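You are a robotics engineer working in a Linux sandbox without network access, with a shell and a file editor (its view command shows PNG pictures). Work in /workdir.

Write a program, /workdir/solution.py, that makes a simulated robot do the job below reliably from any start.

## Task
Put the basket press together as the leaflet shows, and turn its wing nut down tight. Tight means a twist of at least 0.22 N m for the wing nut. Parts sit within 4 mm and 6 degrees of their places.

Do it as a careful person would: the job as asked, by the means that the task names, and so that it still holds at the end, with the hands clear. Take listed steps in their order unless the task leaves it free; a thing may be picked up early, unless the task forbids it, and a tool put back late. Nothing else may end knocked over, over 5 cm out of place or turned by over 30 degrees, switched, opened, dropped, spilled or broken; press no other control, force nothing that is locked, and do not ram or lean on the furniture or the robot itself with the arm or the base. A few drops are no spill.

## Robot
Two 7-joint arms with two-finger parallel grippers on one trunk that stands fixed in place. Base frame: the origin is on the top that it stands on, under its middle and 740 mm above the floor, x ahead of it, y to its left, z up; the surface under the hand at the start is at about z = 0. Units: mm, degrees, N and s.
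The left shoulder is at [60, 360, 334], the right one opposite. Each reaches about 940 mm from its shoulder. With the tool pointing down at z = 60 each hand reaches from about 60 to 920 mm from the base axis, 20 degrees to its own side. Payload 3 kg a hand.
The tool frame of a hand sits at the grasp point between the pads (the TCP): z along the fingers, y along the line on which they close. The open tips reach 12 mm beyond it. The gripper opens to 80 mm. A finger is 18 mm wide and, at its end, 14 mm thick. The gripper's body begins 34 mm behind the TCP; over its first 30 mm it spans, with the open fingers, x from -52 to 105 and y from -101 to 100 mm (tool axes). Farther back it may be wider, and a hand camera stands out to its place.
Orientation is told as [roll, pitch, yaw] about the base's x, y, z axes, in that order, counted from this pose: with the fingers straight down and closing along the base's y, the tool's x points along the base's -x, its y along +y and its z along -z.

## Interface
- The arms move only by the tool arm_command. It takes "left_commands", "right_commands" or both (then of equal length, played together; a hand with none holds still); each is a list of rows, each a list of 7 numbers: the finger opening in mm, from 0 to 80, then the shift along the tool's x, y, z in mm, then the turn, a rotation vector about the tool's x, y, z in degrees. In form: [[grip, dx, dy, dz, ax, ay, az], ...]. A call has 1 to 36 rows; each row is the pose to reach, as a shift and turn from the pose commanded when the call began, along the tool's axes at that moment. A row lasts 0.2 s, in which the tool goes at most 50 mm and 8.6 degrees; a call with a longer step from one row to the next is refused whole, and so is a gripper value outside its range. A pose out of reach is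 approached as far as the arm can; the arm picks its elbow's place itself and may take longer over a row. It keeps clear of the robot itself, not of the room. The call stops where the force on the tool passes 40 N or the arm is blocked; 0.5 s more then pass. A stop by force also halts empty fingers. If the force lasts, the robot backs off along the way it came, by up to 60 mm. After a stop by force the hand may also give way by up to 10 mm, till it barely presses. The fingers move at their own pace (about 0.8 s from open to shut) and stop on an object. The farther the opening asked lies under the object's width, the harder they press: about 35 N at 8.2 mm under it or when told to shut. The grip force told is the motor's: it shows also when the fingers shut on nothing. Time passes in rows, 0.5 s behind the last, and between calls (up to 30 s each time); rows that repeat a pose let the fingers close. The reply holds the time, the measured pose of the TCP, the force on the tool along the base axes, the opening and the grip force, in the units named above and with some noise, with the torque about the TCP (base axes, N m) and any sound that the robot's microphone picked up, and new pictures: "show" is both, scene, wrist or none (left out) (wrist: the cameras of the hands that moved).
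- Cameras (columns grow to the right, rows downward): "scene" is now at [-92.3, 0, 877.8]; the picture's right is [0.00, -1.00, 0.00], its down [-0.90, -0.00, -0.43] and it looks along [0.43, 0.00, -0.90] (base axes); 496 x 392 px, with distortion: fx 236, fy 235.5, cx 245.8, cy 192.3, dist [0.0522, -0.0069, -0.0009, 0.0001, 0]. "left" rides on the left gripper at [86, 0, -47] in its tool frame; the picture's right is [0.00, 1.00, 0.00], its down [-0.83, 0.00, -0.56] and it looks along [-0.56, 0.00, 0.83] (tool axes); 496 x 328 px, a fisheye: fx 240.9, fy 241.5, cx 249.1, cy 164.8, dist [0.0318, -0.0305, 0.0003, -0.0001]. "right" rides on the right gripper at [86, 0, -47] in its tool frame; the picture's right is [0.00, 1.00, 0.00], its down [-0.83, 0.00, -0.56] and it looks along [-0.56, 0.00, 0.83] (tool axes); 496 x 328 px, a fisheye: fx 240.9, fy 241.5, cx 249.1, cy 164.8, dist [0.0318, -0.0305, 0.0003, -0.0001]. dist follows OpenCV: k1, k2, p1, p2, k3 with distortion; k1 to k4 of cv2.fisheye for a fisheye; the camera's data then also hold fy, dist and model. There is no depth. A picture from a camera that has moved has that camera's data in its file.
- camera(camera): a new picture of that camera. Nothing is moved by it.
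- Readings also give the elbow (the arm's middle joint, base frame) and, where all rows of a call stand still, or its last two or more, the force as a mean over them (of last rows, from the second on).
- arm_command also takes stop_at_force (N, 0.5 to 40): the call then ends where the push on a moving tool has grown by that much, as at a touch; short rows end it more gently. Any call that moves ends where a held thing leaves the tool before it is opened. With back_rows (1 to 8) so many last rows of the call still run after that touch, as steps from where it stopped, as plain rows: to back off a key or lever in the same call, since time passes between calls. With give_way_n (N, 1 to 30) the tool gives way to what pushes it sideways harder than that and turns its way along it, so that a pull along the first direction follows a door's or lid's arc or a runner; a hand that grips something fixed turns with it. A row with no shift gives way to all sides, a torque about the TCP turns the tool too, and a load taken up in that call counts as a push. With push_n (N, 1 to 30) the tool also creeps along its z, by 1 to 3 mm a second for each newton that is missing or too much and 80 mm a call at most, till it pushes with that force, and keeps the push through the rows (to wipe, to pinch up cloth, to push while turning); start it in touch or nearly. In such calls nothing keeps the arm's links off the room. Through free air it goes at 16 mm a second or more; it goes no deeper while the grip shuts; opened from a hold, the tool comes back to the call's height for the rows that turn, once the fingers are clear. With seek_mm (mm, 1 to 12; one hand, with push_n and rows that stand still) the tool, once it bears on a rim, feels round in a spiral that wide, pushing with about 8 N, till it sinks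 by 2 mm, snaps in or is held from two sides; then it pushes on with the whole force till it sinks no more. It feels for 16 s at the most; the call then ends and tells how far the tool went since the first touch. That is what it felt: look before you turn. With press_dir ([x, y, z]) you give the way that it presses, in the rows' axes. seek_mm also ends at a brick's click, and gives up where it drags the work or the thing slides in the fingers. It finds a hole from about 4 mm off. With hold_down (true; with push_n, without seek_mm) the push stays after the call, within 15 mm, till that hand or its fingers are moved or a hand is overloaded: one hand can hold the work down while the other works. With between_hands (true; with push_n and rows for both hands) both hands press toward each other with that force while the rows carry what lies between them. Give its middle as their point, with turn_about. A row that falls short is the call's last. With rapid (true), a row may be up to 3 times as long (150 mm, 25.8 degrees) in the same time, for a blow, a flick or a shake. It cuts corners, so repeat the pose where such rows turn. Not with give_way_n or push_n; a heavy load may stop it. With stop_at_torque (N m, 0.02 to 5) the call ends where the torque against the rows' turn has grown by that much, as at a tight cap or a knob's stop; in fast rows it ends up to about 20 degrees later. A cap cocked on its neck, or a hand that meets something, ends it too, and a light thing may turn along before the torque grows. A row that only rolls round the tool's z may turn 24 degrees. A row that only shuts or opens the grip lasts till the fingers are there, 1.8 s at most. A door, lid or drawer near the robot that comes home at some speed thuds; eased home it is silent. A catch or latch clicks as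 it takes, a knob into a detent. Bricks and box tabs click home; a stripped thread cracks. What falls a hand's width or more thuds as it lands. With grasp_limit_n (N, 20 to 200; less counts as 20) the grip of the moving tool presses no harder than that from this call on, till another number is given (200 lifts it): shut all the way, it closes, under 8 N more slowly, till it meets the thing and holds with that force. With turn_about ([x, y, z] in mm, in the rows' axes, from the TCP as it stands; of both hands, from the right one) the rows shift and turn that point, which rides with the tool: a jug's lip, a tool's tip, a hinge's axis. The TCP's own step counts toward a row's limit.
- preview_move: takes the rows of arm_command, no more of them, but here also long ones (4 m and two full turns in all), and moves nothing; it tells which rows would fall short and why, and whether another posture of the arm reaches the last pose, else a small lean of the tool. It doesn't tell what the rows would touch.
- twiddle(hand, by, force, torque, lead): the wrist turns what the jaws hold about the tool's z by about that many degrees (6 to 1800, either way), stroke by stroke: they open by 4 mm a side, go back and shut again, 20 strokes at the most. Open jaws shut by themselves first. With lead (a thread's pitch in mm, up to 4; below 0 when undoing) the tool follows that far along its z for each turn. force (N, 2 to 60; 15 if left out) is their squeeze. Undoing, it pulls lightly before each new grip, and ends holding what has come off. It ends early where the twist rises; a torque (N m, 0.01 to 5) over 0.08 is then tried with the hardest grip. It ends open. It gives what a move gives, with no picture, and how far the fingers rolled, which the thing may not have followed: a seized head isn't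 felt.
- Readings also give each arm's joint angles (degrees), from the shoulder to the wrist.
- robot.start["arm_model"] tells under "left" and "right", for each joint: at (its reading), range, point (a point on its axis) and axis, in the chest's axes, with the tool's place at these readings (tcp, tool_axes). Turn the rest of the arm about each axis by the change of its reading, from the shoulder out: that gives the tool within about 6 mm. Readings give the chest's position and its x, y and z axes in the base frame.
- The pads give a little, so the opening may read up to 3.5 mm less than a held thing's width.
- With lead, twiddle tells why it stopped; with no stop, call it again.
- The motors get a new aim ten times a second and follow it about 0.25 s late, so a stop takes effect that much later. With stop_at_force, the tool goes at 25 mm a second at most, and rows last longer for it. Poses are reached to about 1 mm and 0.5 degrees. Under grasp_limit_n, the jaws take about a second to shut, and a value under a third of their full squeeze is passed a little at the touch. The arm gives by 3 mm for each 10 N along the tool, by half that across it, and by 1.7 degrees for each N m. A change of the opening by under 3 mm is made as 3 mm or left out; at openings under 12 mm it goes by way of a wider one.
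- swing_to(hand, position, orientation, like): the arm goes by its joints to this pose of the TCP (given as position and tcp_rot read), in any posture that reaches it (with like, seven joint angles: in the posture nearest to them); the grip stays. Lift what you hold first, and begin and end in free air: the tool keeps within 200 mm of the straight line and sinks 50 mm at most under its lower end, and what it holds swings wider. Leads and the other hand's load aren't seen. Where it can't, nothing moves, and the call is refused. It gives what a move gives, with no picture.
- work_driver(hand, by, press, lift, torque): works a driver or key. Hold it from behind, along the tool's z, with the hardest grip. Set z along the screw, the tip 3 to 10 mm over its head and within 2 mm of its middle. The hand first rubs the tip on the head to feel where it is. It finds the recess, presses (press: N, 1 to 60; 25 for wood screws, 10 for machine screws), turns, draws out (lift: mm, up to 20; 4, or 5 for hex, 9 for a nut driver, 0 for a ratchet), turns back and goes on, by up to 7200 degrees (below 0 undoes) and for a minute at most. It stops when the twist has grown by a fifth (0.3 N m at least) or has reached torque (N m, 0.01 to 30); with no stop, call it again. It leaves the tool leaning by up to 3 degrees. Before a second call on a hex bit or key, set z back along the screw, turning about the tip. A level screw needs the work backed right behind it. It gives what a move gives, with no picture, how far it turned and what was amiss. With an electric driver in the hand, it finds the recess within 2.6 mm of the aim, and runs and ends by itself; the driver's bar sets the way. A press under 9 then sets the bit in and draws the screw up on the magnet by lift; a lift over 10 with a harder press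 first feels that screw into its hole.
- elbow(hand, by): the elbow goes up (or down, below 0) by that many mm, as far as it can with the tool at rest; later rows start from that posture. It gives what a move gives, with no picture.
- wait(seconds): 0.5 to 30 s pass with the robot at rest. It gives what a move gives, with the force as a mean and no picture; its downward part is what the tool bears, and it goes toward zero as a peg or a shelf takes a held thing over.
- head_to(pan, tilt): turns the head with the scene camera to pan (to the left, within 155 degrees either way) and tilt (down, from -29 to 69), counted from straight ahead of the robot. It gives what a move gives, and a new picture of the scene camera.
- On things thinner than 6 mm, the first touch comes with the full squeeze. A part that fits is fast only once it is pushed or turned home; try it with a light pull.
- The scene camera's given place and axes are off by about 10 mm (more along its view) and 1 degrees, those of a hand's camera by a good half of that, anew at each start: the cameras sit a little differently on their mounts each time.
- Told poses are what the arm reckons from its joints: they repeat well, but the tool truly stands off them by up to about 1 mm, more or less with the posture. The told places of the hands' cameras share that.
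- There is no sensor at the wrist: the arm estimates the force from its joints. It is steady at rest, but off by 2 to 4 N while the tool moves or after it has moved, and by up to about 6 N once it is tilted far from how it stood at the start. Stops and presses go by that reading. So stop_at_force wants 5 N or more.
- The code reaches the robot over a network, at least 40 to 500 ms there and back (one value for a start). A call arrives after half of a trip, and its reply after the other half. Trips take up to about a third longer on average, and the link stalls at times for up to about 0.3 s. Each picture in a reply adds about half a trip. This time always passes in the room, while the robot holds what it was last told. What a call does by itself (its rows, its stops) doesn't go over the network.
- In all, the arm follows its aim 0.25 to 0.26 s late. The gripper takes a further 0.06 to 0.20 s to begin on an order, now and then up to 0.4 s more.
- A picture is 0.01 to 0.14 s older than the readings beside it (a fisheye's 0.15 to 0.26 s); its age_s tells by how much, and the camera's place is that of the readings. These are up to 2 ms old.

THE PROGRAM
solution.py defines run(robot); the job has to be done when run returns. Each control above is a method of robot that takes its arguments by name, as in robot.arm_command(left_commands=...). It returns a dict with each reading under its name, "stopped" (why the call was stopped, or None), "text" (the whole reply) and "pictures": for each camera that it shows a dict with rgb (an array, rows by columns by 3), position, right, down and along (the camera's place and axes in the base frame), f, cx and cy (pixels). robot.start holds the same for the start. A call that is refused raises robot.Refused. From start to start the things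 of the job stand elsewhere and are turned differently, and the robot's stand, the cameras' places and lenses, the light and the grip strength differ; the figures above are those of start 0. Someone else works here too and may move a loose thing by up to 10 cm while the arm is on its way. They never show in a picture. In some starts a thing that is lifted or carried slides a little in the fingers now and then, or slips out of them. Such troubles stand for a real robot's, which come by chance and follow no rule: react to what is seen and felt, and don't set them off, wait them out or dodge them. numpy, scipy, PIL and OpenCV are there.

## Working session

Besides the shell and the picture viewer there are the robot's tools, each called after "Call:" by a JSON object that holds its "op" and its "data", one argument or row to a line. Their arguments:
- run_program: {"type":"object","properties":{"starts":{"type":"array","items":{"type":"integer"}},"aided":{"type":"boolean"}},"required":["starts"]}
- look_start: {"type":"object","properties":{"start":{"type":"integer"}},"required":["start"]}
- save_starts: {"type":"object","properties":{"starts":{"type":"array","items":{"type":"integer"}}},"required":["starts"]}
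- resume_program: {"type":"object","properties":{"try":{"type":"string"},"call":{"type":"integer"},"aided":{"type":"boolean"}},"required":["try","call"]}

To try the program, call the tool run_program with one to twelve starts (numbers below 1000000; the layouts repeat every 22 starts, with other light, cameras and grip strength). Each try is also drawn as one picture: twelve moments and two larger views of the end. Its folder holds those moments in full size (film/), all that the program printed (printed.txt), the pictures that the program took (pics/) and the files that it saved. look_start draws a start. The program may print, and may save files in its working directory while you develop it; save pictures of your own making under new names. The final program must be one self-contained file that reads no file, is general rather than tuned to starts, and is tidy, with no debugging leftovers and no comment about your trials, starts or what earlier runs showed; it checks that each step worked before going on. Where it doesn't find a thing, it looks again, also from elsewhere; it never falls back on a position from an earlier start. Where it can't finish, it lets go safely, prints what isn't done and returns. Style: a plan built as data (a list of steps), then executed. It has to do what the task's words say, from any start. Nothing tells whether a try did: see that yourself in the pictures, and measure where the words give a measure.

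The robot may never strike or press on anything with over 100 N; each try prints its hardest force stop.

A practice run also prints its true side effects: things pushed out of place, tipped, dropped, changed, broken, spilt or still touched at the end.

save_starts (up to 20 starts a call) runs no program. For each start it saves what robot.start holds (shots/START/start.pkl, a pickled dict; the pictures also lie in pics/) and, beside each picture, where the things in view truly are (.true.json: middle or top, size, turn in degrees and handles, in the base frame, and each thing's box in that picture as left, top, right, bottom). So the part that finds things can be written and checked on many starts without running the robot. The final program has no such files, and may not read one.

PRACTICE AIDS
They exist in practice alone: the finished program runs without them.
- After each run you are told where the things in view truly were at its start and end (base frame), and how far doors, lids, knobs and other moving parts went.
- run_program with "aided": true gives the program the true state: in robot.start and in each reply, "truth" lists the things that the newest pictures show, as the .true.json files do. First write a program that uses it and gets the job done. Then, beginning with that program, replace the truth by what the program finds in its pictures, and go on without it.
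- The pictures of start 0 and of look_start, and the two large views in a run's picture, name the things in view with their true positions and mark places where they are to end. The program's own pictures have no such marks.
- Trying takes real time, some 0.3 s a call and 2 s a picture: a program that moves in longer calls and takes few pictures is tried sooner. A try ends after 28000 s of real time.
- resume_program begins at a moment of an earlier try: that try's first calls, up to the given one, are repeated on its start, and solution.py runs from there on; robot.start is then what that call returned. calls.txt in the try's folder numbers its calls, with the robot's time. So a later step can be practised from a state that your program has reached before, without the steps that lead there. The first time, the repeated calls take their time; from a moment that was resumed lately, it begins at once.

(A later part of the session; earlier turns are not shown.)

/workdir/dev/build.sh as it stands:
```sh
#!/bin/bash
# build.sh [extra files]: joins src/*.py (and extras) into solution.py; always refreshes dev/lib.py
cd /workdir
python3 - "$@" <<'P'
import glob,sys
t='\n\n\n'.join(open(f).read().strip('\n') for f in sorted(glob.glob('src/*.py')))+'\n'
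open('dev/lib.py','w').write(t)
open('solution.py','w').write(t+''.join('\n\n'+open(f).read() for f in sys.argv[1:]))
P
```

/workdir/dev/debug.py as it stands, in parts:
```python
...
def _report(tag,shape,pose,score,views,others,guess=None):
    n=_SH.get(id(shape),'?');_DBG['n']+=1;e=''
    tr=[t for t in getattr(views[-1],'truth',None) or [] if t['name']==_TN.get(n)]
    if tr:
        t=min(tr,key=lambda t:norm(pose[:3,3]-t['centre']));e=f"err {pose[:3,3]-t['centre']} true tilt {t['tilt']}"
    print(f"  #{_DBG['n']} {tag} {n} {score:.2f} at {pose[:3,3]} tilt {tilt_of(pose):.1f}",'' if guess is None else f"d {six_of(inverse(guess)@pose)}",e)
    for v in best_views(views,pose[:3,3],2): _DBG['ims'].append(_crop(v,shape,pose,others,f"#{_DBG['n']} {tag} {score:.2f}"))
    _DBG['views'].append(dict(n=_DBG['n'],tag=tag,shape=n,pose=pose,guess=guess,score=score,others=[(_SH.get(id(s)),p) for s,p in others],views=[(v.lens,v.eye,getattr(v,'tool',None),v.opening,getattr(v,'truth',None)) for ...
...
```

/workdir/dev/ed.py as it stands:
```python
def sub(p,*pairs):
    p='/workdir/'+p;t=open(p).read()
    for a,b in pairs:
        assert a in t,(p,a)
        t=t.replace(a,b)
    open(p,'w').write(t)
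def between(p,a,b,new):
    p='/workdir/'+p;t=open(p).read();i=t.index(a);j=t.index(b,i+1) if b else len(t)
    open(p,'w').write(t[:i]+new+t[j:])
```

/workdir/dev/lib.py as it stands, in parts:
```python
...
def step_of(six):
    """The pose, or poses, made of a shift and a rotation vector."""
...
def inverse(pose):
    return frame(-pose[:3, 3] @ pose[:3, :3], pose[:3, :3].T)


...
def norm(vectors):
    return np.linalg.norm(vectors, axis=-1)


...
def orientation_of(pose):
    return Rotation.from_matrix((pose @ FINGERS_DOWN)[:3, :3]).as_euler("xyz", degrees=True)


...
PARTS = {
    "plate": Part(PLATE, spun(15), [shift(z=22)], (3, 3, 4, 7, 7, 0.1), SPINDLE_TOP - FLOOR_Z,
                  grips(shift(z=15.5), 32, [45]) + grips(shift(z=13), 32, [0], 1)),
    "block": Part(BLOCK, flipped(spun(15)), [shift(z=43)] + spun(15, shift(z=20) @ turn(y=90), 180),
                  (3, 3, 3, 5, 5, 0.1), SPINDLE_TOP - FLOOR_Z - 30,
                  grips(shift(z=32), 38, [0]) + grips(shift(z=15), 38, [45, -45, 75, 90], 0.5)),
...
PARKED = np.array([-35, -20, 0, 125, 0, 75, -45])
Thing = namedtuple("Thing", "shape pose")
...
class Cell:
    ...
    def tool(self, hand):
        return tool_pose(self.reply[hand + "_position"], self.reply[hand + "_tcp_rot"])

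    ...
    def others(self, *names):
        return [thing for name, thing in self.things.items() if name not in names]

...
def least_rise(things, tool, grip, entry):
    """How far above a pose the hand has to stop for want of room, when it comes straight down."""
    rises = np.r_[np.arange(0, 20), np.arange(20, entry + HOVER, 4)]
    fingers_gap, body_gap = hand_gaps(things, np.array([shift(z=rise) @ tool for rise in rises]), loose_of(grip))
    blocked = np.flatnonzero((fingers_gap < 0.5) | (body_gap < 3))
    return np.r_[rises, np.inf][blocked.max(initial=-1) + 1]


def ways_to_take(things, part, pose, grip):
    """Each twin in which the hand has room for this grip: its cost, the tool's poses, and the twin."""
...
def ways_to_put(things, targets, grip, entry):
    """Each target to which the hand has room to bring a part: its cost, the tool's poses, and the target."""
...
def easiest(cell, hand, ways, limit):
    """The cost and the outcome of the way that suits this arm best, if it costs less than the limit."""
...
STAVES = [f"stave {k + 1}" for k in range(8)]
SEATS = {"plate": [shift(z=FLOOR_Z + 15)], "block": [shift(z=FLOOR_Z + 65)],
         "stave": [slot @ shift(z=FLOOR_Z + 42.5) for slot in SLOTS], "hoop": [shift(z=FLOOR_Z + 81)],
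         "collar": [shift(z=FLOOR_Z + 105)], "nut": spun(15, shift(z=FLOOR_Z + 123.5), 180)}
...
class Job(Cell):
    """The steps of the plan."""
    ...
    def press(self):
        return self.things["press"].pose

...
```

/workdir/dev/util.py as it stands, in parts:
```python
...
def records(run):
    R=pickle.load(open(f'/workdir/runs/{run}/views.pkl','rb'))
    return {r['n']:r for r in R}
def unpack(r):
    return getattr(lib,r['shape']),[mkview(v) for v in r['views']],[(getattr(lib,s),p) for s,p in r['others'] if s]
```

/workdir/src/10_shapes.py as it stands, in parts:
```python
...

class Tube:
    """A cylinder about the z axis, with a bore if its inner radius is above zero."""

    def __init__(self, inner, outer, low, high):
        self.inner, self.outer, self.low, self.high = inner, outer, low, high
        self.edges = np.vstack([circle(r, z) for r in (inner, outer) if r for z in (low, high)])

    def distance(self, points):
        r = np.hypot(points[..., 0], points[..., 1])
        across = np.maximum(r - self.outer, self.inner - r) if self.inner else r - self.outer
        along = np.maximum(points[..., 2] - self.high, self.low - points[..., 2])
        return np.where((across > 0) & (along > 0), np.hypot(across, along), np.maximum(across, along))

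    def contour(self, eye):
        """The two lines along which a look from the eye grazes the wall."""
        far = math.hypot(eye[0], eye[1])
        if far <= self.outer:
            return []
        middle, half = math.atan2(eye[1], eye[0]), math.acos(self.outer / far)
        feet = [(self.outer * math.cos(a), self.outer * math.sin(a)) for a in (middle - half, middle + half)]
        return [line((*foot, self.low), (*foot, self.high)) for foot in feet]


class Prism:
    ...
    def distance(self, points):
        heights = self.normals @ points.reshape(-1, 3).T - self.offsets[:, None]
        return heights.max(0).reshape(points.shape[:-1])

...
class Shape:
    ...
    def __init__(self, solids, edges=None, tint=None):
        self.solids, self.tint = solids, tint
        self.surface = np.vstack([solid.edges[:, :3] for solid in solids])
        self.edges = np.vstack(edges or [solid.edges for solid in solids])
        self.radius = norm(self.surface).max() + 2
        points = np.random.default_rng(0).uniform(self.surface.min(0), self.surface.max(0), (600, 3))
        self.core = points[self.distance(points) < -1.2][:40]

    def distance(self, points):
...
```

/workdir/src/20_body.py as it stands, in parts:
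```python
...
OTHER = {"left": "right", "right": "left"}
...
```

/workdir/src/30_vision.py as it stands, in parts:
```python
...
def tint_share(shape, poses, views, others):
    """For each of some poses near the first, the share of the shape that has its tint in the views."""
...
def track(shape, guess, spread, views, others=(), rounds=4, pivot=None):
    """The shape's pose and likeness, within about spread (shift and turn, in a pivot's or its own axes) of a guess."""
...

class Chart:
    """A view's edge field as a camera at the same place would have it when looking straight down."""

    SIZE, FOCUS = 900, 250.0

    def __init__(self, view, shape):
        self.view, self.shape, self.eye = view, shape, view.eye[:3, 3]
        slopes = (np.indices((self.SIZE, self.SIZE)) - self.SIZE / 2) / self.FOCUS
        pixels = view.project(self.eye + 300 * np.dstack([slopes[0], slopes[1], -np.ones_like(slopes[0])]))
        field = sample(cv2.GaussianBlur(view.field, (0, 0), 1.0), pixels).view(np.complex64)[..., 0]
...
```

```bash
cd /workdir && cat dev/debug.py dev/x1.py dev/util.py dev/ed.py
```

```text
import pickle as _pk, time as _tm, sys as _sys, os as _os
np.set_printoptions(precision=1,suppress=True,linewidth=200)
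_SH={id(v):k for k,v in list(globals().items()) if isinstance(v,Shape)}
_DBG=dict(n=0,calls=0,ims=[],truth={},views=[],t0=_tm.time())
_TN={'PLATE':'pressing plate','COLLAR':'brass collar','NUT':'wing nut','HOOP':'steel hoop','BLOCK':'pressing block','STAVE':'oak stave'}
def _crop(view,shape,pose,others,label):
    px=view.project(placed(pose,shape.surface));c=(px.min(0)+px.max(0))/2;w=min(330,max(60,(px.max(0)-px.min(0)).max()*1.35));sc=240/w
    M=np.float32([[sc,0,120-c[0]*sc],[0,sc,120-c[1]*sc]])
    im=cv2.warpAffine(view.rgb,M,(240,240),flags=cv2.INTER_CUBIC)
    e,_=view.edges_of(shape,pose,others)
    for x,y in view.project(placed(pose,e[:,:3]))*sc+M[:,2]: cv2.circle(im,(int(round(x)),int(round(y))),1 if sc>1.2 else 0,(0,255,0),-1)
    im=np.ascontiguousarray(im[::-1,::-1]);cv2.putText(im,label,(2,12),0,.42,(0,0,0),3);cv2.putText(im,label,(2,12),0,.42,(255,255,255),1)
    return im
def _report(tag,shape,pose,score,views,others,guess=None):
    n=_SH.get(id(shape),'?');_DBG['n']+=1;e=''
    tr=[t for t in getattr(views[-1],'truth',None) or [] if t['name']==_TN.get(n)]
    if tr:
        t=min(tr,key=lambda t:norm(pose[:3,3]-t['centre']));e=f"err {pose[:3,3]-t['centre']} true tilt {t['tilt']}"
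    print(f"  #{_DBG['n']} {tag} {n} {score:.2f} at {pose[:3,3]} tilt {tilt_of(pose):.1f}",'' if guess is None else f"d {six_of(inverse(guess)@pose)}",e)
    for v in best_views(views,pose[:3,3],2): _DBG['ims'].append(_crop(v,shape,pose,others,f"#{_DBG['n']} {tag} {score:.2f}"))
    _DBG['views'].append(dict(n=_DBG['n'],tag=tag,shape=n,pose=pose,guess=guess,score=score,others=[(_SH.get(id(s)),p) for s,p in others],views=[(v.lens,v.eye,getattr(v,'tool',None),v.opening,getattr(v,'truth',None)) for v in views]))
_track=track
def track(shape,guess,spread,views,others=(),*a,**k):
    r=_track(shape,guess,spread,views,others,*a,**k);f=_sys._getframe(1)
    while f.f_code.co_name.startswith('<'): f=f.f_back
    if f.f_code.co_name not in('sightings','best_track'): _report(f.f_code.co_name,shape,*r,views,others,guess)
    return r
if 'best_track' in globals():
    _best_track=best_track
    def best_track(shape,guesses,spread,views,others=(),*a,**k):
        r=_best_track(shape,guesses,spread,views,others,*a,**k);_report(_sys._getframe(1).f_code.co_name,shape,*r,views,others,guesses[0]);return r
_sightings=sightings
def sightings(shape,rests,play,area,views,others=(),*a,**k):
    r=_sightings(shape,rests,play,area,views,others,*a,**k)
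    if r:_report(_sys._getframe(1).f_code.co_name,shape,*r[0],views,others)
    if len(r)!=1:print('     others',[(p[:3,3].round().astype(int).tolist(),round(s,2)) for p,s in r[1:10 if shape is STAVE else 3]])
    return r
_plan_carry=plan_carry
def plan_carry(cell,name,part,*a,**k):
    t=_tm.time();r=_plan_carry(cell,name,part,*a,**k)
    print('  plan',name,r and (round(float(r.cost),1),r.hand,'grip',[g is r.grip for g in part.grips].index(True),'to',r.target[:3,3].round().tolist()),f'{_tm.time()-t:.1f}s');return r
_look=Cell.look
def _look2(self,hand):
    v=_look(self,hand);v.truth=_DBG.get('last',{}).get('truth');return v
Cell.look=_look2
class _Spy:
    def __init__(s,r): s._r=r
    def __getattr__(s,n):
        f=getattr(s._r,n)
        if n in('start','Refused'): return f
        def g(**k):
            try: r=f(**k)
            except s._r.Refused as e: print('  REFUSED',n,e);raise
            _DBG['calls']+=1;_DBG['last']=r
            for t in r.get('truth') or []:
                if t['name'] in('basket press','press leaflet','stave board','fittings board'):
                    o=_DBG['truth'].setdefault(t['name'],t)
                    if norm(np.subtract(o['centre'],t['centre']))>0.9 or abs(o['yaw']-t['yaw'])>1.5: print('  !!MOVED',t['name'],o['centre'],o['yaw'],'->',t['centre'],t['yaw'],'by call',_DBG['calls']);_DBG['truth'][t['name']]=t
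            if r.get('sound') or r.get('heard'): print('  SOUND',_DBG['calls'],r.get('sound') or r.get('heard'))
            for key in r:
                if key not in _DBG.setdefault('keys',set(s._r.start)): _DBG['keys'].add(key);print('  NEWKEY',key,str(r[key])[:150])
            h=k.get('hand') or ('left' if 'left_commands' in k else 'right')
            opts={a:b for a,b in k.items() if not a.endswith('commands')}
            if n in('arm_command','twiddle') and (opts or r['stopped'] or 'reach' in r['text'] or k[h+'_commands'][0][0]==0 and not any(k[h+'_commands'][0][1:])):
                print(f"    c{_DBG['calls']} {h[0]} {opts} p{r[h+'_position']} f{r[h+'_force']} t{r[h+'_ft_torque']} w{r[h+'_gripper_width']}",r['stopped'] or '','OUT OF REACH' if 'reach' in r['text'] else '')
            elif r.get('stopped'): print('    STOPPED',n,r['stopped'])
            return r
        return g
def _dump(views=True):
    I=_DBG['ims']
    for k in range(0,len(I),48):
        J=I[k:k+48];J+=[np.zeros_like(J[0])]*(-len(J)%8)
        cv2.imwrite(f'dbg{k//48}.jpg',np.vstack([np.hstack(J[i:i+8]) for i in range(0,len(J),8)])[...,::-1])
    if views:_pk.dump(_DBG['views'],open('views.pkl','wb'))
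    print(f"real {_tm.time()-_DBG['t0']:.0f}s cpu {_tm.process_time():.0f}s calls {_DBG['calls']}")
def _state(j):
    return dict(things={k:(_SH[id(t.shape)],t.pose.tolist()) for k,t in j.things.items()},held={k:(_SH[id(t.shape)],t.pose.tolist()) for k,t in j.held.items()},grip=dict(j.grip),
      **{a:{k:v.tolist() for k,v in getattr(j,a).items()} for a in('mount','told_mount','fitted')})
def _mark(j,label):
    print(f"== {label} after call {_DBG['calls']} clock {j.reply.get('clock')}")
    open(f"state_{_DBG['calls']}.txt",'w').write(repr(_state(j)))
def _restore(robot,S,calls=0):
    j=Job.__new__(Job);j.robot=robot;_DBG['calls']=calls;j.reply=robot.wait(seconds=0.5);j.grip=S['grip']
    for a in('things','held'): setattr(j,a,{k:Thing(globals()[s],np.array(p)) for k,(s,p) in S[a].items()})
    for a in('mount','told_mount','fitted'): setattr(j,a,{k:np.array(v) for k,v in S[a].items()})
    return j
def run(robot):
    j=Job(_Spy(robot))
    try:
        j.find_press();j.calibrate('left');j.survey('left',STAVES);j.calibrate('right');j.survey('right',['plate','collar','nut','hoop','block'])
        for n in ['plate','block']+STAVES+['hoop','collar']:
            _mark(j,n);j.fit(n)
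    finally: _mark(j,'end');_dump()
import sys,pickle,time,json,glob; sys.path.insert(0,'/workdir/dev')
from lib import *
np.set_printoptions(precision=2,suppress=True,linewidth=170)
def truth(s):
    seen={}
    for c in ['scene','left','right']:
        for t in json.load(open(f'/workdir/shots/{s}/pics/000_{c}.true.json'))['things']: seen[(t['name'],tuple(t['centre']))]=t
    return list(seen.values())
def overlay(view,things,sc=2,crop=None,others=()):
    im=cv2.resize(view.rgb,None,fx=sc,fy=sc,interpolation=cv2.INTER_CUBIC)
    for sh,p in things:
        e,_=view.edges_of(sh,p,[t for t in list(things)+list(others) if t[1] is not p])
        for u,v in (view.project(placed(p,e[:,:3]))+.5)*sc-.5:
            cv2.circle(im,(int(round(u)),int(round(v))),1 if sc>2 else 0,(0,255,0),-1)
    if crop is not None:
        c=((view.project(np.array([crop[0]]))[0])*sc).astype(int);w=crop[1]
        im=cv2.copyMakeBorder(im,w,w,w,w,0)[c[1]+w//2:c[1]+w//2+w,c[0]+w//2:c[0]+w//2+w]
    return im[::-1,::-1] if view.own else im
def save(ims,cols,f='/tmp/m1.png'):
    h=max(i.shape[0] for i in ims);w=max(i.shape[1] for i in ims)
    W=np.zeros((h*((len(ims)+cols-1)//cols),w*cols,3),'uint8')
    for k,i in enumerate(ims): W[h*(k//cols):h*(k//cols)+i.shape[0],w*(k%cols):w*(k%cols)+i.shape[1]]=i
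    cv2.imwrite(f,W[...,::-1])
def surveys():
    for f in sorted(glob.glob('/workdir/runs/00[78]_start*/survey.pkl'),key=lambda f:int(f.split('start')[1].split('/')[0])):
        yield int(f.split('start')[1].split('/')[0]),pickle.load(open(f,'rb'))
def calibrated(D,h):
    S=[d for d in D['data'] if d['h']==h];tm=S[0]['told']
    V=[View(d['pic'],tm,tm,d['w']) for d in S]
    m=mount_from_fingers(tm,V[:4])
    c=[t for t in D['start']['truth'] if t['name']=='basket press'][0]['centre']
    P=search(PRESS,[turn(z=a) for a in range(0,180,6)],(c[0]-40,c[0]+40,c[1]-40,c[1]+40),V[:1],1)[0]
    P,sc=track(PRESS,P,[3,3,.3,.05,.05,3],V[:4])
    m2=fit_mount(m,V[:4],P)
    for v in V: v.eye=v.tool@m2
    P,sc=track(PRESS,P,[1,1,.3,.05,.05,1],V[:4],rounds=0)
    return V,m,m2,P,sc
def cached(s,D,h):
    m,P,sc=pickle.load(open('/workdir/dev/mounts.pkl','rb'))[s][h]
    return [View(d['pic'],d['told'],m,d['w']) for d in D['data'] if d['h']==h],P
def alltruth(D):
    seen={}
    for d in D['data']:
        for t in d['truth']: seen[(t['name'],tuple(np.round(np.array(t['centre'])/20)) if t['name']=='oak stave' else 0)]=t
    return list(seen.values())
def crop(view,c,w=64,sc=3,things=(),others=()):
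    u,v=view.project(np.array([c],float))[0]
    M=np.float32([[sc,0,w*sc/2-u*sc],[0,sc,w*sc/2-v*sc]])
    im=cv2.warpAffine(view.rgb,M,(w*sc,w*sc),flags=cv2.INTER_CUBIC)
    for sh,p in things:
        e,_=view.edges_of(sh,p,[t for t in list(things)+list(others) if t[1] is not p])
        for x,y in view.project(placed(p,e[:,:3]))*sc+M[:,2]: cv2.circle(im,(int(round(x)),int(round(y))),1 if sc>3 else 0,(0,255,0),-1)
    return im[::-1,::-1]
import lib
def mkview(v):
    V=View(v[0],np.eye(4),np.eye(4),80);V.eye=v[1]
    if v[2] is not None: V.tool=v[2];V.opening=v[3];V.own=[(fingers(v[3]),v[2])]
    V.truth=v[4];return V
def records(run):
    R=pickle.load(open(f'/workdir/runs/{run}/views.pkl','rb'))
    return {r['n']:r for r in R}
def unpack(r):
    return getattr(lib,r['shape']),[mkview(v) for v in r['views']],[(getattr(lib,s),p) for s,p in r['others'] if s]
def sub(p,*pairs):
    p='/workdir/'+p;t=open(p).read()
    for a,b in pairs:
        assert a in t,(p,a)
        t=t.replace(a,b)
    open(p,'w').write(t)
def between(p,a,b,new):
    p='/workdir/'+p;t=open(p).read();i=t.index(a);j=t.index(b,i+1) if b else len(t)
    open(p,'w').write(t[:i]+new+t[j:])
```

```bash
cd /workdir && ls runs | tail -8; ls runs/010_start8 runs/010_start5; cat runs/010_start8/printed.txt | cut -c1-260
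```

```text
008_start2
008_start3
008_start7
008_start9
009_start8
010_start19
010_start5
010_start8
runs/010_start5:
calls.txt
dbg0.jpg
dbg1.jpg
film
film.png
pics
printed.txt
solution.py
state_103.txt
state_133.txt
state_155.txt
state_76.txt
views.pkl

runs/010_start8:
calls.txt
dbg0.jpg
dbg1.jpg
film
film.png
pics
printed.txt
solution.py
state_106.txt
state_136.txt
state_159.txt
state_180.txt
state_77.txt
views.pkl
  NEWKEY right joints allow a turn about the tool's z of [150.0, -230.0]
  NEWKEY left joints allow a turn about the tool's z of [220.0, -100.0]
  NEWKEY taken 
  #1 find_press PRESS 0.80 at [310.1   0.2  -4.3] tilt 0.0  
  #2 find_press LEAFLET 0.54 at [612.7 -18.1   1. ] tilt 0.1  
  #3 calibrate PRESS 0.82 at [311.6  -0.1  -2.4] tilt 0.0 d [-1.5 -0.4  1.9 -0.1  0.   0.2] 
  #4 calibrate PRESS 0.85 at [311.7  -0.1  -0.8] tilt 0.1 d [-0.  -0.1  1.6 -0.   0.   0.1] 
  #5 survey STAVE 0.55 at [439.2 301.8  51.3] tilt 0.2  err [-0.8 -1.2 -1.7] true tilt 0
     others [([321, 362, 52], 0.53), ([441, 360, 51], 0.53), ([438, 244, 52], 0.48), ([317, 188, 53], 0.45), ([318, 246, 52], 0.44), ([319, 304, 52], 0.38), ([437, 186, 52], 0.34), ([590, 613, 52], 0.26), ([554, 569, 52], 0.22)]
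  #6 survey BOARD 0.49 at [348.8 274.5  -0.7] tilt 0.0  
  #7 calibrate PRESS 0.74 at [311.9   1.7  -2.6] tilt 0.1 d [ 0.5 -1.8 -1.7  0.2 -0.1  0.2] 
  #8 calibrate PRESS 0.86 at [312.2   0.9  -0.1] tilt 0.2 d [-0.5  0.7  2.5  0.   0.1  0.4] 
  #9 survey GLASS 0.73 at [ 311.7 -584.8   -2.5] tilt 0.0  
     others [([313, -704, -4], 0.52), ([125, -644, -1], 0.29)]
  #10 survey HOLDER 0.67 at [ 227.3 -543.4    1. ] tilt 0.0  
     others [([227, -665, -1], 0.57), ([251, -276, -5], 0.45)]
  #11 survey PLATE 0.82 at [ 239.4 -273.    23.5] tilt 0.4  err [-0.6  1.  -1.5] true tilt 0
  #12 survey COLLAR 0.72 at [ 368.6 -363.3   13.7] tilt 4.2  err [-1.4  1.7 -1.3] true tilt 0
  #13 survey NUT 0.62 at [ 160.8 -202.3   13.7] tilt 3.2  err [-1.2  0.7 -0.3] true tilt 0
  #14 survey HOOP 0.76 at [ 395.  -235.3   16.9] tilt 0.6  err [-1.   1.7 -0.1] true tilt 0
     others [([94, -343, 13], 0.13), ([126, -9, 8], 0.12)]
  #15 survey BLOCK 0.50 at [ 432.7 -355.8   45.4] tilt 0.9  err [-1.3  1.2  0.4] true tilt 0
     others [([225, -512, 14], 0.3), ([394, -225, 11], 0.25)]
  #16 survey BOARD 0.50 at [ 350.8 -299.3   -0.2] tilt 0.0  
     others [([236, -541, 0], 0.13)]
== plate after call 77 clock 145.5
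  #17 inspect PLATE 0.78 at [ 240.4 -273.4   25.5] tilt 1.2  err [0.4 0.6 0.5] true tilt 0
  plan plate (1.6, 'right', 'grip', 0, 'to', [312.0, 1.0, 45.0]) 1.2s
  NEWKEY left_mean force [-0.85, 1.54, 0.03]
  NEWKEY right_mean force [0.75, -0.37, -0.58]
  #18 take PLATE 0.83 at [ 239.7 -273.8   24.8] tilt 1.1 d [-0.7 -0.3 -0.7 -0.  -0.  -0. ] err [-0.3  0.2 -0.2] true tilt 0
    c91 r {'stop_at_force': 8} p[240.0, -273.9, 40.3] f[1.0, 0.0, -0.3] t[0.17, 0.09, 0.12] w48.1  
    c92 r {} p[240.1, -273.9, 40.3] f[1.0, -0.1, -0.2] t[0.15, 0.08, 0.12] w30.4  
  #19 check_hold PLATE 0.82 at [ 252.  -270.7   59.3] tilt 0.8 d [-0.1 -0.1 -1.1 -0.4 -0.4  0. ] err [-1.  -0.7 -0.7] true tilt 0
  #20 check_hold PLATE 0.63 at [311.9   1.1 187.9] tilt 0.6 d [ 0.   0.1 -0.1  0.  -0.   0. ] err [-0.1 -0.9 -1.1] true tilt 1
  #21 aim PRESS 0.71 at [311.6   1.6   0.2] tilt 0.1 d [ 0.8 -0.4  0.3 -0.  -0.  -0.3] 
  #22 check_hold PLATE 0.74 at [312.2   1.3 179.2] tilt 0.5 d [ 0.  -0.1 -0.1 -0.1 -0.   0. ] err [ 0.2 -0.7 -0.8] true tilt 1
  #23 aim PRESS 0.72 at [311.3   0.9  -0.2] tilt 0.1 d [-0.   0.7 -0.4 -0.  -0.  -0.2] 
    c102 r {'stop_at_force': 8} p[311.6, 1.1, 175.4] f[-1.0, -1.4, -0.4] t[0.22, 0.04, 0.06] w30.4  
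    c103 r {'stop_at_force': 10} p[311.4, 1.1, 61.4] f[-0.9, -3.7, 1.6] t[0.21, -0.27, 0.26] w30.4  
  #24 put PRESS 0.88 at [311.3   1.1  -0.4] tilt 0.3 d [ 0.1 -0.2 -0.2 -0.3 -0.3  0. ] 
  #25 put PLATE 0.78 at [311.    0.2  50.8] tilt 2.4 d [-0.5 -0.4  6.2 -2.7  0.3  0. ] err [-1.  -0.8  5.8] true tilt 0
SEATED plate [-0.5 -0.4  6.2 -2.7  0.3  0. ] 0.78
== block after call 106 clock 219.9
  #26 inspect BLOCK 0.52 at [ 433.1 -356.5   46. ] tilt 0.9  err [-0.9  0.5  1. ] true tilt 0
  plan block (1.3, 'right', 'grip', 0, 'to', [311.0, 1.0, 95.0]) 1.8s
  #27 take BLOCK 0.60 at [ 433.7 -356.7   44.6] tilt 0.8 d [ 0.6 -0.3 -1.3 -0.1  0.1 -0. ] err [-0.3  0.3 -0.4] true tilt 0
    c122 r {'stop_at_force': 8} p[434.0, -357.6, 77.1] f[0.2, 1.4, 1.2] t[-0.07, 0.11, 0.17] w54.0  
    c123 r {} p[433.9, -357.6, 77.0] f[0.3, 1.3, 1.0] t[-0.05, 0.12, 0.17] w37.3  
  #28 check_hold BLOCK 0.72 at [ 434.7 -356.6   83.1] tilt 0.9 d [ 0.6 -0.6 -1.   0.2  0.8  0. ] err [ 1.7  0.4 -1.9] true tilt 0
  #29 check_hold BLOCK 0.68 at [313.3   1.8 227.2] tilt 1.3 d [-0.  -0.1 -0.  -0.1  0.3 -0. ] err [ 1.3  1.8 -1.8] true tilt 1
  #30 aim PRESS 0.86 at [311.5   1.3  -0.6] tilt 0.3 d [-0.1 -0.3 -0.2  0.2 -0.1  0.3] 
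  #31 check_hold BLOCK 0.67 at [312.9   2.5 198.1] tilt 0.4 d [ 0.2  0.1 -0.2  0.2 -0.  -0. ] err [ 0.9  1.5 -1.9] true tilt 1
  #32 aim PRESS 0.88 at [311.6   1.2  -0.9] tilt 0.4 d [-0.2  0.1 -0.3  0.1 -0.1  0. ] 
    c132 r {'stop_at_force': 8} p[312.8, -1.7, 211.9] f[0.6, 1.4, -0.2] t[-0.14, 0.22, 0.19] w37.3  
    c133 r {'stop_at_force': 10} p[312.7, -0.9, 127.7] f[-0.1, 2.0, 0.4] t[-0.2, 0.09, 0.2] w37.3  
  #33 put PRESS 0.92 at [311.9   1.3  -0.9] tilt 0.4 d [-0.3 -0.2  0.   0.1 -0.   0. ] 
  #34 put BLOCK 0.81 at [313.5   1.9  93.4] tilt 0.5 d [ 0.6 -1.  -0.7  0.1  0.3 -0. ] err [ 0.5  0.9 -1.6] true tilt 0
SEATED block [ 0.6 -1.  -0.7  0.1  0.3 -0. ] 0.81
== stave 1 after call 136 clock 267.9
  plan stave 1 (2.6, 'left', 'grip', 0, 'to', [295.0, -43.0, 72.0]) 0.3s
  #35 take STAVE 0.74 at [439.8 302.1  51.4] tilt 0.2 d [ 0.2 -0.7  0.1  0.  -0.  -0.1] err [-0.2 -0.9 -1.6] true tilt 0
    c144 l {'stop_at_force': 8} p[440.1, 301.9, 93.8] f[-0.4, -0.1, 0.4] t[-0.08, -0.03, 0.09] w25.2  
    c145 l {} p[440.1, 301.9, 93.8] f[-0.4, 0.0, 0.5] t[-0.09, -0.03, 0.09] w8.1  
  #36 check_hold STAVE 0.87 at [440.2 302.3  91.1] tilt 0.4 d [-1.   0.1 -0.  -0.3  0.6 -0.2] err [ 0.2 -0.7 -1.9] true tilt 0
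  #37 check_hold STAVE 0.84 at [294.7 -42.3 196.8] tilt 0.9 d [-0.1  0.   0.  -0.   0.  -0.1] err [ 0.7 -0.3 -1.2] true tilt 1
  #38 aim PRESS 0.84 at [312.1  -0.4  -1.3] tilt 0.3 d [-0.7  1.5 -0.3  0.1  0.1 -0.6] 
  #39 check_hold STAVE 0.79 at [294.6 -43.6  96.8] tilt 0.5 d [ 0.1 -0.  -0.1 -0.1  0.  -0.1] err [ 0.6  0.4 -1.2] true tilt 0
  #40 aim PRESS 0.88 at [312.3   0.   -0.8] tilt 0.3 d [-0.1 -0.5  0.4  0.   0.1 -0.1] 
    c156 l {'stop_at_force': 8} p[296.2, -43.7, 122.7] f[-2.2, 0.1, 0.7] t[-0.05, 0.21, 0.09] w8.1  
  #41 put PRESS 0.85 at [312.   -0.4  -1.3] tilt 0.3 d [ 0.2  0.5 -0.5  0.   0.   0.1] 
  #42 put STAVE 0.62 at [294.7 -43.8  70.9] tilt 0.2 d [ 0.1 -0.1 -0.4  0.4 -0.1 -0.2] err [ 0.7 -0.8 -2.1] true tilt 0
SEATED stave 1 [ 0.1 -0.1 -0.4  0.4 -0.1 -0.2] 0.62
== stave 2 after call 159 clock 305.6
  plan stave 2 (4.3, 'left', 'grip', 3, 'to', [331.0, -44.0, 71.0]) 0.4s
  #43 take STAVE 0.51 at [319.9 361.3  52.5] tilt 0.3 d [-0.8  0.7  0.2 -0.   0.  -0. ] err [-1.1 -0.7 -0.5] true tilt 0
    c167 l {'stop_at_force': 8} p[319.7, 360.7, 95.3] f[-2.1, 5.2, 1.1] t[-0.48, -0.07, 0.17] w25.0  
    c168 l {} p[319.7, 360.9, 95.4] f[-1.9, 5.4, 1.5] t[-0.49, -0.12, 0.15] w8.3  
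  #44 check_hold STAVE 0.76 at [319.4 374.8  86.5] tilt 0.5 d [ 0.1 -0.2 -0.2 -0.3  0.   0.3] err [-0.6 -0.2 -0.5] true tilt 1
  #45 check_hold STAVE 0.74 at [328.8 -44.3 197.2] tilt 5.2 d [-3.7 -1.   1.3 -1.3  5.   0.5] err [-3.2 -2.3  0.2] true tilt 0
  #46 aim PRESS 0.56 at [310.7  -0.2  -1. ] tilt 0.2 d [1.3 0.4 0.3 0.  0.1 0.2] 
  #47 check_hold STAVE 0.57 at [328.5 -44.7  96.5] tilt 0.8 d [-0.4 -0.3  0.3 -0.5  0.3  0.2] err [-4.5 -2.7  0.5] true tilt 5
  #48 aim PRESS 0.80 at [311.1  -0.3  -1.2] tilt 0.2 d [-0.4 -0.1 -0.1  0.   0.1  0.1] 
  #49 check_hold STAVE 0.51 at [328.4 -43.9  96.6] tilt 1.8 d [-1.2 -0.2  0.2 -0.2  1.5 -0.1] err [-5.6 -3.9  0.6] true tilt 5
  #50 aim PRESS 0.78 at [311.1  -0.3  -1.2] tilt 0.3 d [-0.   0.  -0.1  0.   0.   0. ] 
  NEWKEY stopped in row 7 (left hand) the force on the tool changed by as much as was asked; the commanded pose now lies on the row's line, as far along as the tool got
    c180 l {'stop_at_force': 8} p[329.8, -43.5, 131.9] f[1.6, 0.0, -0.7] t[-0.09, 0.12, 0.01] w8.3 stopped in row 7 (left hand): the force on the tool changed by as much as was asked; the commanded pose now lies on the row's line, as far along as the tool got 
== end after call 180 clock 336.2
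real 532s cpu 75s calls 180
Traceback (most recent call last):
  File "solution.py", line 1180, in run
    _mark(j,n);j.fit(n)
               ~~~~~^^^
  File "solution.py", line 1084, in fit
    self.put(name, carry)
    ~~~~~~~~^^^^^^^^^^^^^
  File "solution.py", line 1060, in put
    raise Trouble("blocked")
<run_path>.Trouble: blocked
```

View /workdir/start0/pics/000_scene.png

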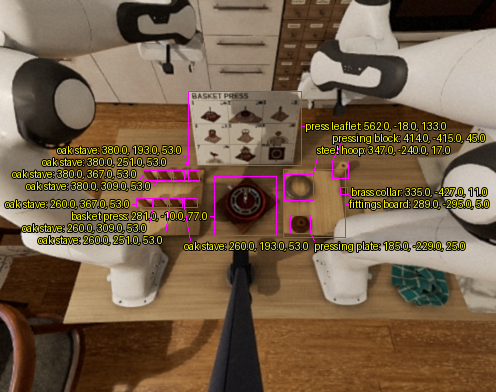

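View /workdir/runs/010_start8/dbg1.jpg

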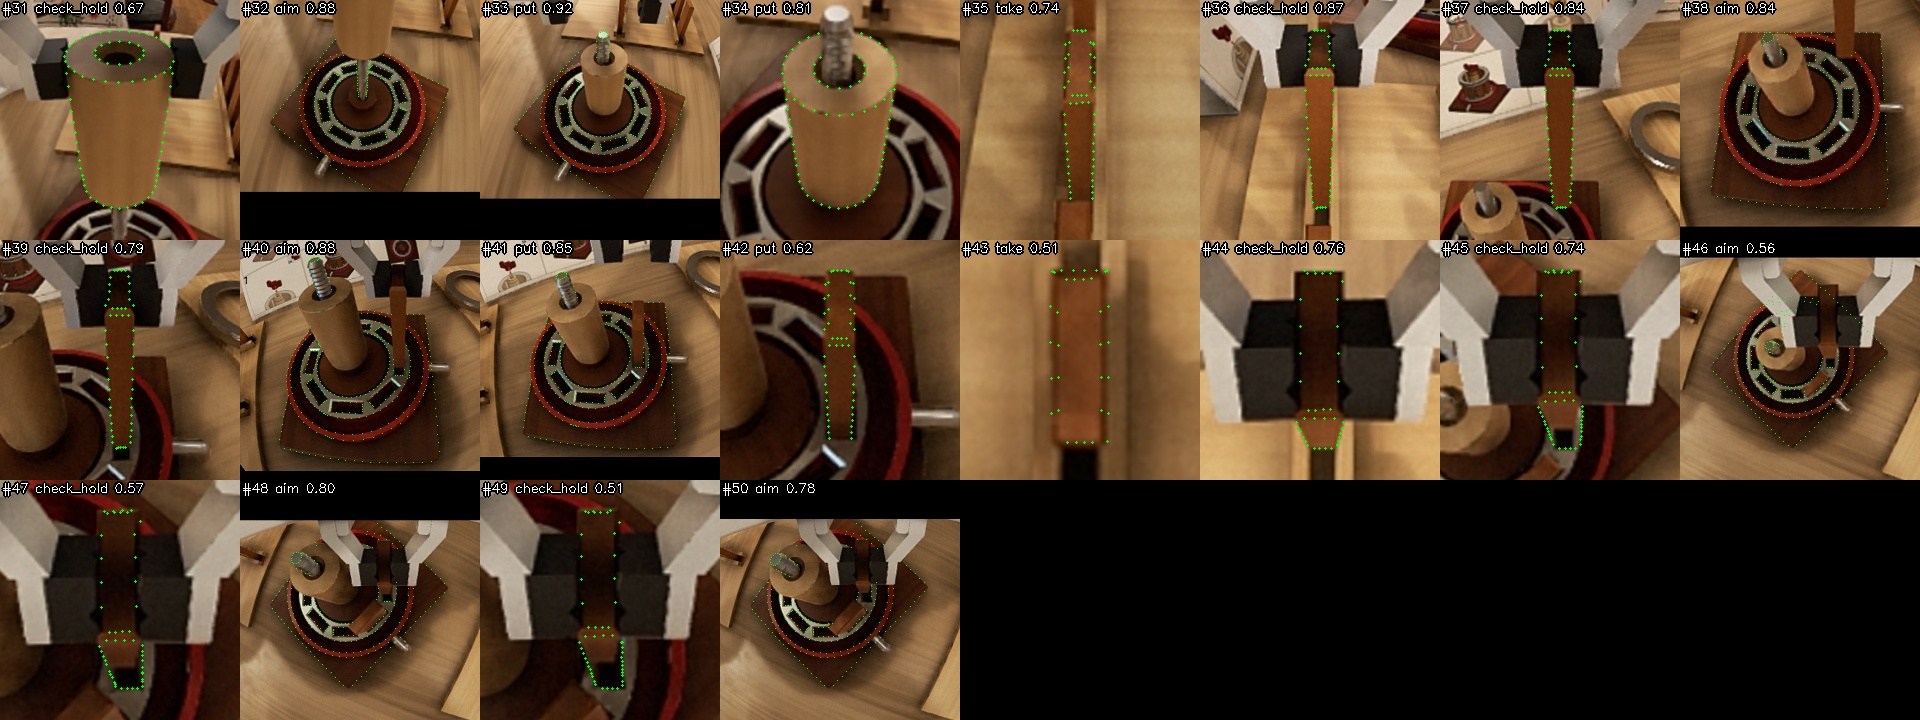

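```bash
cd /workdir && cat >> dev/util.py <<'E'
def job_from(S):
    j=Job.__new__(Job);j.grip=dict(S['grip'])
    for a in('things','held'): setattr(j,a,{k:Thing(getattr(lib,s),np.array(p)) for k,(s,p) in S[a].items()})
    for a in('mount','told_mount','fitted'): setattr(j,a,{k:np.array(v) for k,v in S[a].items()})
    j.reply={h+'_joint angles':PARKED for h in OTHER};j.reply.update({h+'_gripper_width':80 for h in OTHER})
    return j
def state(run,call): return eval(open(f'/workdir/runs/{run}/state_{call}.txt').read())
E
cat > /tmp/t1.py <<'E'
import sys; sys.path.insert(0,'/workdir/dev')
from util import *
W=pickle.load(open('/workdir/dev/worlds.pkl','rb'));print(type(W),list(W)[:3]);w=W[0];print({k:(np.shape(v) if not isinstance(v,tuple) else v[0]) for k,v in w.items()} if isinstance(w,dict) else w)
j=job_from(state('010_start8',159));part=PARTS['stave']
for g in part.grips:
    print('grip',orientation_of(g.pose).round())
    print(' takes',[[round(float(easiest(j,h,ways_to_take(j.others(),part,j.things[n].pose,g),30)[0]),1) for h in ['left']] for n in STAVES[1:]])
    for k,seat in enumerate(SEATS['stave']):
        ts=[j.press@seat@t for t in part.twins[:2]]
        puts=ways_to_put(j.others('stave 2'),ts,g,part.entry)
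        print('  slot',k,[least_rise(j.others('stave 2'),t@g.pose,g,part.entry) for t in ts],round(float(easiest(j,'left',puts,30)[0]),1),end=';')
    print()
E
OMP_NUM_THREADS=1 python3 /tmp/t1.py | sed 's/np.float64//g'
```

```text
<class 'dict'> [0, 1, 2]
{'press': (4, 4), 'leaflet': (4, 4), 'glass': (4, 4), 'holder': (4, 4), 'plate': (4, 4), 'collar': (4, 4), 'nut': (4, 4), 'hoop': (4, 4), 'block': (4, 4), 'stave 0': (4, 4), 'stave 1': (4, 4), 'stave 2': (4, 4), 'stave 3': (4, 4), 'stave 4': (4, 4), 'stave 5': (4, 4), 'stave 6': (4, 4), 'stave 7': (4, 4), 'board': (4, 4)}
grip [ 0. -0.  0.]
 takes [[10.6], [0.8], [0.7], [1.9], [4.2], [6.5], [1.6]]
  slot 0 [(9.0), (9.0)] 1.8;  slot 1 [(9.0), (9.0)] 1.6;  slot 2 [(9.0), (9.0)] 1.4;  slot 3 [(9.0), (9.0)] 1.4;  slot 4 [(9.0), (9.0)] 1.8;  slot 5 [(9.0), (9.0)] 2.0;  slot 6 [(9.0), (9.0)] 1.9;  slot 7 [(9.0), (9.0)] 1.6;
grip [ 0. 25.  0.]
 takes [[3.6], [1.0], [0.8], [0.8], [1.0], [1.8], [0.8]]
  slot 0 [(7.0), (7.0)] 1.4;  slot 1 [(7.0), (7.0)] 1.7;  slot 2 [(7.0), (7.0)] 1.4;  slot 3 [(7.0), (7.0)] 1.2;  slot 4 [(7.0), (7.0)] 1.2;  slot 5 [(7.0), (7.0)] 1.8;  slot 6 [(7.0), (7.0)] 1.4;  slot 7 [(7.0), (7.0)] 1.3;
grip [  0. -25.   0.]
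 takes [[3.9], [1.5], [5.6], [4.0], [4.4], [6.6], [2.0]]
  slot 0 [(7.0), (7.0)] 1.8;  slot 1 [(7.0), (7.0)] 1.6;  slot 2 [(7.0), (7.0)] 2.0;  slot 3 [(7.0), (7.0)] 2.5;  slot 4 [(7.0), (7.0)] 1.8;  slot 5 [(7.0), (7.0)] 1.9;  slot 6 [(7.0), (7.0)] 3.3;  slot 7 [(7.0), (7.0)] 2.3;
grip [ 0. 45.  0.]
 takes [[1.8], [1.2], [2.3], [0.9], [30.0], [30.0], [1.0]]
  slot 0 [(4.0), (4.0)] 1.3;  slot 1 [(4.0), (4.0)] 1.5;  slot 2 [(4.0), (4.0)] 1.4;  slot 3 [(4.0), (4.0)] 1.2;  slot 4 [(4.0), (4.0)] 1.1;  slot 5 [(4.0), (4.0)] 1.3;  slot 6 [(4.0), (4.0)] 1.4;  slot 7 [(4.0), (4.0)] 1.3;
```

```bash
cd /workdir && cat > /tmp/e.py <<'E'
import sys; sys.path.insert(0,'/workdir/dev')
from ed import *
sub('src/10_shapes.py',
("""        points = np.random.default_rng(0).uniform(self.surface.min(0), self.surface.max(0), (600, 3))
        self.core = points[self.distance(points) < -1.2][:40]
""","""        points = np.random.default_rng(0).uniform(self.surface.min(0), self.surface.max(0), (1500, 3))
        self.core = spread_out(points[self.distance(points) < -1.2], 40)
"""),
("""class Tube:
""",'''def spread_out(points, count):
    """Some of the points, from the first on, each as far as can be from those before it."""
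    chosen = points[:1]
    while len(chosen) < min(count, len(points)):
        chosen = np.vstack([chosen, points[norm(points[:, None] - chosen).min(1).argmax()]])
    return chosen


class Tube:
'''))
sub('src/30_vision.py',
('''class Chart:
''','''def follow(shape, guess, spread, views, others=(), pivot=None):
    """As track, for a thing that has most likely not moved: a far pose has to be clearly the likelier one."""
    near = track(shape, guess, np.divide(spread, 5), views, others, 0, pivot)
    far = track(shape, guess, spread, views, others, 4, pivot)
    return far if far[1] > near[1] + 0.1 else near


class Chart:
'''))
sub('dev/debug.py',("'sightings','best_track'","'sightings','follow'"))
between('dev/debug.py',"if 'best_track' in globals():","_sightings=sightings","""_follow=follow
def follow(shape,guess,spread,views,others=(),*a,**k):
    r=_follow(shape,guess,spread,views,others,*a,**k);_report(_sys._getframe(1).f_code.co_name,shape,*r,views,others,guess);return r
""")
E
python3 /tmp/e.py && dev/build.sh && cat > /tmp/t2.py <<'E'
import sys; sys.path.insert(0,'/workdir/dev')
from util import *
np.set_printoptions(precision=1)
rng=np.random.default_rng(1)
for run in ['010_start8','010_start5','010_start19']:
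  R=records(run);prior=None
  for n,r in R.items():
    if r['tag']=='take': prior=None
    if r['tag']!='check_hold': continue
    sh,V,O=unpack(r);v=V[0]
    if prior is None: prior=inverse(v.tool)@r['guess']
    g=v.tool@prior
    t=min([t for t in v.truth],key=lambda t:norm(g[:3,3]-t['centre']))['centre']
    sp=np.array((2.5,1.5,2.5,1.5,6,1.5))
    a=track(sh,g,sp/5,V,O,0,v.tool);b=track(sh,g,sp,V,O,4,v.tool)
    out=[]
    for six in [(0,0,4,0,0,0),(3,0,0,0,0,0),(0,0,0,0,7,0),(0,0,3,0,-7,0)]:
        p,s=follow(sh,v.tool@step_of(six)@prior,sp,V,O,v.tool);out.append(f'{norm(p[:3,3]-t):.1f}/{s:.2f}')
    print(run[4:],n,r['shape'],'prior',g[:3,3]-t,f'near {a[1]:.2f}',a[0][:3,3]-t,f'far {b[1]:.2f}',b[0][:3,3]-t,'tint',tint_share(sh,np.array([a[0],b[0]]),V,O).round(2).tolist(),*out)
E
OMP_NUM_THREADS=1 python3 /tmp/t2.py
```

```text
start8 19 PLATE prior [-0.9 -0.6  0.4] near 0.81 [-1.  -0.8 -0.4] far 0.85 [-0.9 -0.8 -0.8] tint [0.94, 0.95] 1.5/0.85 1.4/0.82 1.4/0.85 1.4/0.85
start8 20 PLATE prior [-0.  -0.8  0.1] near 0.72 [-0.1 -0.9 -0.6] far 0.72 [-0.  -0.9 -1.1] tint [0.66, 0.66] 1.4/0.75 1.3/0.74 1.4/0.75 1.4/0.75
start8 22 PLATE prior [ 0.2 -0.5  0.5] near 0.73 [ 0.1 -0.6 -0.2] far 0.74 [ 0.2 -0.7 -0.7] tint [0.74, 0.73] 1.1/0.74 0.9/0.74 1.0/0.74 1.0/0.75
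start8 28 BLOCK prior [ 0.9  0.4 -0.8] near 0.69 [ 1.2  0.1 -1.4] far 0.70 [ 1.6  0.3 -1.8] tint [0.97, 0.97] 2.8/0.72 2.3/0.70 2.7/0.72 2.8/0.72
start8 29 BLOCK prior [ 0.7  1.2 -0.7] near 0.66 [ 1.3  1.2 -1.2] far 0.68 [ 1.3  1.9 -1.8] tint [0.96, 0.96] 2.9/0.68 2.5/0.68 2.9/0.68 2.9/0.68
start8 31 BLOCK prior [ 0.4  0.6 -0.7] near 0.63 [ 0.9  0.7 -1.1] far 0.67 [ 0.9  1.5 -1.9] tint [0.95, 0.95] 2.6/0.67 2.5/0.67 2.6/0.68 2.6/0.66
start8 36 STAVE prior [ 0.1 -1.7 -1.9] near 0.85 [ 0.3 -0.9 -2.1] far 0.87 [ 0.2 -0.7 -1.9] tint [0.97, 0.97] 2.3/0.87 2.4/0.70 2.0/0.87 2.2/0.87
start8 37 STAVE prior [ 1.8 -0.9 -1.2] near 0.84 [ 1.  -0.4 -1.4] far 0.84 [ 0.8 -0.3 -1.2] tint [0.92, 0.92] 1.8/0.84 1.2/0.84 1.6/0.83 1.6/0.84
start8 39 STAVE prior [ 1.6 -0.1 -1.1] near 0.79 [ 0.9  0.4 -1.4] far 0.80 [ 0.8  0.3 -1.4] tint [0.9, 0.9] 1.9/0.80 1.3/0.79 4.0/0.75 1.7/0.80
start8 44 STAVE prior [-0.9 -0.3 -0.3] near 0.79 [-0.7 -0.2 -0.4] far 0.79 [-0.6 -0.2 -0.6] tint [0.54, 0.53] 5.9/0.68 2.4/0.51 0.8/0.79 5.2/0.69
start8 45 STAVE prior [-0.3  0.2 -0.8] near 0.74 [-0.2  0.1 -0.8] far 0.77 [-0.3 -0.  -0.9] tint [0.71, 0.72] 1.8/0.78 0.3/0.74 0.8/0.77 2.9/0.63
start8 47 STAVE prior [-1.3  0.4 -0.6] near 0.59 [-1.3  0.3 -0.6] far 0.61 [-4.5 -2.7  0.1] tint [0.49, 0.45] 1.5/0.57 2.9/0.51 1.3/0.56 1.7/0.59
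start8 49 STAVE prior [-1.3 -0.3 -0.6] near 0.57 [-1.4 -0.5 -0.7] far 0.56 [-1.3 -0.5 -0.8] tint [0.49, 0.49] 1.8/0.59 3.0/0.50 1.7/0.61 1.8/0.58
start5 19 PLATE prior [-0.  -0.9  0.7] near 0.78 [-0.7 -0.7 -0.2] far 0.86 [-0.7 -0.6 -0.7] tint [0.89, 0.9] 1.1/0.86 1.1/0.86 1.1/0.86 1.1/0.86
start5 20 PLATE prior [-0.6 -0.4  1.1] near 0.60 [-0.7 -0.1  0.3] far 0.64 [-0.6 -0.1 -0.5] tint [0.74, 0.76] 0.9/0.64 0.7/0.63 0.9/0.65 0.8/0.64
start5 22 PLATE prior [-0.4 -0.6  1.1] near 0.61 [-0.5 -0.3  0.5] far 0.66 [-0.4 -0.2 -0.4] tint [0.76, 0.76] 0.7/0.62 0.6/0.66 0.7/0.61 0.7/0.64
start5 28 BLOCK prior [-0.  -1.3 -2.2] near 0.71 [ 0.5 -0.7 -1.6] far 0.70 [ 0.6 -0.6 -1.6] tint [0.99, 1.0] 1.8/0.70 1.7/0.70 1.8/0.69 1.8/0.71
start5 29 BLOCK prior [-0.2 -2.4 -1.9] near 0.72 [-0.5 -1.6 -1.2] far 0.73 [-0.6 -1.3 -1.3] tint [0.95, 0.95] 1.9/0.73 1.9/0.73 1.9/0.73 1.9/0.73
start5 31 BLOCK prior [ 0.3 -1.6 -2.4] near 0.71 [ 0.1 -0.9 -1.8] far 0.73 [-0.  -0.6 -1.9] tint [0.94, 0.94] 2.0/0.73 2.0/0.73 2.0/0.73 2.0/0.73
start5 33 BLOCK prior [-0.3 -2.3 -2.5] near 0.61 [-0.6 -1.5 -1.8] far 0.65 [-0.6 -1.2 -2. ] tint [0.94, 0.94] 2.4/0.67 2.4/0.64 2.4/0.65 2.4/0.66
start5 38 STAVE prior [-1.1 -0.6 -0.2] near 0.57 [-0.8 -1.  -0.3] far 0.75 [-0.4 -0.9 -0.8] tint [0.55, 0.58] 1.4/0.77 1.0/0.74 1.2/0.75 5.7/0.46
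start5 39 STAVE prior [-0.5  0.6 -0.5] near 0.46 [-0.8  0.1 -0.6] far 0.62 [-0.4 -0.3 -1.1] tint [0.72, 0.75] 4.0/0.60 4.3/0.61 1.1/0.61 1.4/0.62
start5 41 STAVE prior [-0.4  0.4 -0.7] near 0.34 [-0.5  0.3 -0.7] far 0.58 [-0.2 -0.2 -1.4] tint [0.63, 0.67] 2.1/0.59 0.9/0.57 1.4/0.59 1.8/0.59
start5 43 STAVE prior [-0.9  0.2 -0.3] near 0.34 [-1.  -0.  -0.4] far 0.67 [-1.  -0.2 -0.7] tint [0.53, 0.59] 2.3/0.59 1.2/0.63 2.3/0.56 1.3/0.67
start19 19 PLATE prior [0.2 0.4 0.5] near 0.81 [-0.3 -0.  -0.3] far 0.87 [-0.2 -0.1 -0.7] tint [0.97, 0.97] 0.8/0.87 0.7/0.87 0.7/0.87 0.7/0.87
start19 20 PLATE prior [-0.4 -0.2  4.9] near 0.32 [-0.2 -0.1  4.7] far 0.67 [-0.4 -0.4  0.3] tint [0.61, 0.7] 0.6/0.66 0.7/0.67 0.7/0.65 0.6/0.66
start19 22 PLATE prior [ 0.1 -0.5  4.4] near 0.39 [ 0.2 -0.3  4.2] far 0.68 [-0.  -0.8 -0.3] tint [0.68, 0.7] 0.9/0.68 0.8/0.67 0.8/0.67 0.9/0.68
start19 24 PLATE prior [-0.1 -0.3  5. ] near 0.32 [ 0.1 -0.2  5. ] far 0.64 [-0.2 -0.6  0.4] tint [0.6, 0.69] 3.3/0.54 0.8/0.64 0.7/0.64 0.7/0.63
start19 30 BLOCK prior [ 0.  -1.5 -1.6] near 0.67 [ 0.6 -1.2 -1.1] far 0.69 [ 0.5 -1.3 -1.1] tint [0.98, 0.98] 1.8/0.66 1.7/0.68 1.7/0.66 1.8/0.66
start19 31 BLOCK prior [ 0.7 -2.3 -1.9] near 0.64 [ 0.8 -1.7 -1.4] far 0.65 [ 0.7 -1.4 -1.5] tint [0.97, 0.97] 2.2/0.65 2.3/0.64 2.2/0.65 2.2/0.65
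start19 33 BLOCK prior [ 1.1 -2.5 -1.9] near 0.68 [ 1.1 -1.9 -1.4] far 0.68 [ 1.1 -1.7 -1.5] tint [0.95, 0.95] 2.6/0.68 2.5/0.69 2.5/0.69 2.5/0.69
start19 38 STAVE prior [-0.4  0.5  0.8] near 0.75 [ 0.  -0.   0.5] far 0.78 [ 0.2 -0.1  0.7] tint [0.73, 0.74] 0.5/0.81 2.6/0.69 0.7/0.78 0.4/0.80
```

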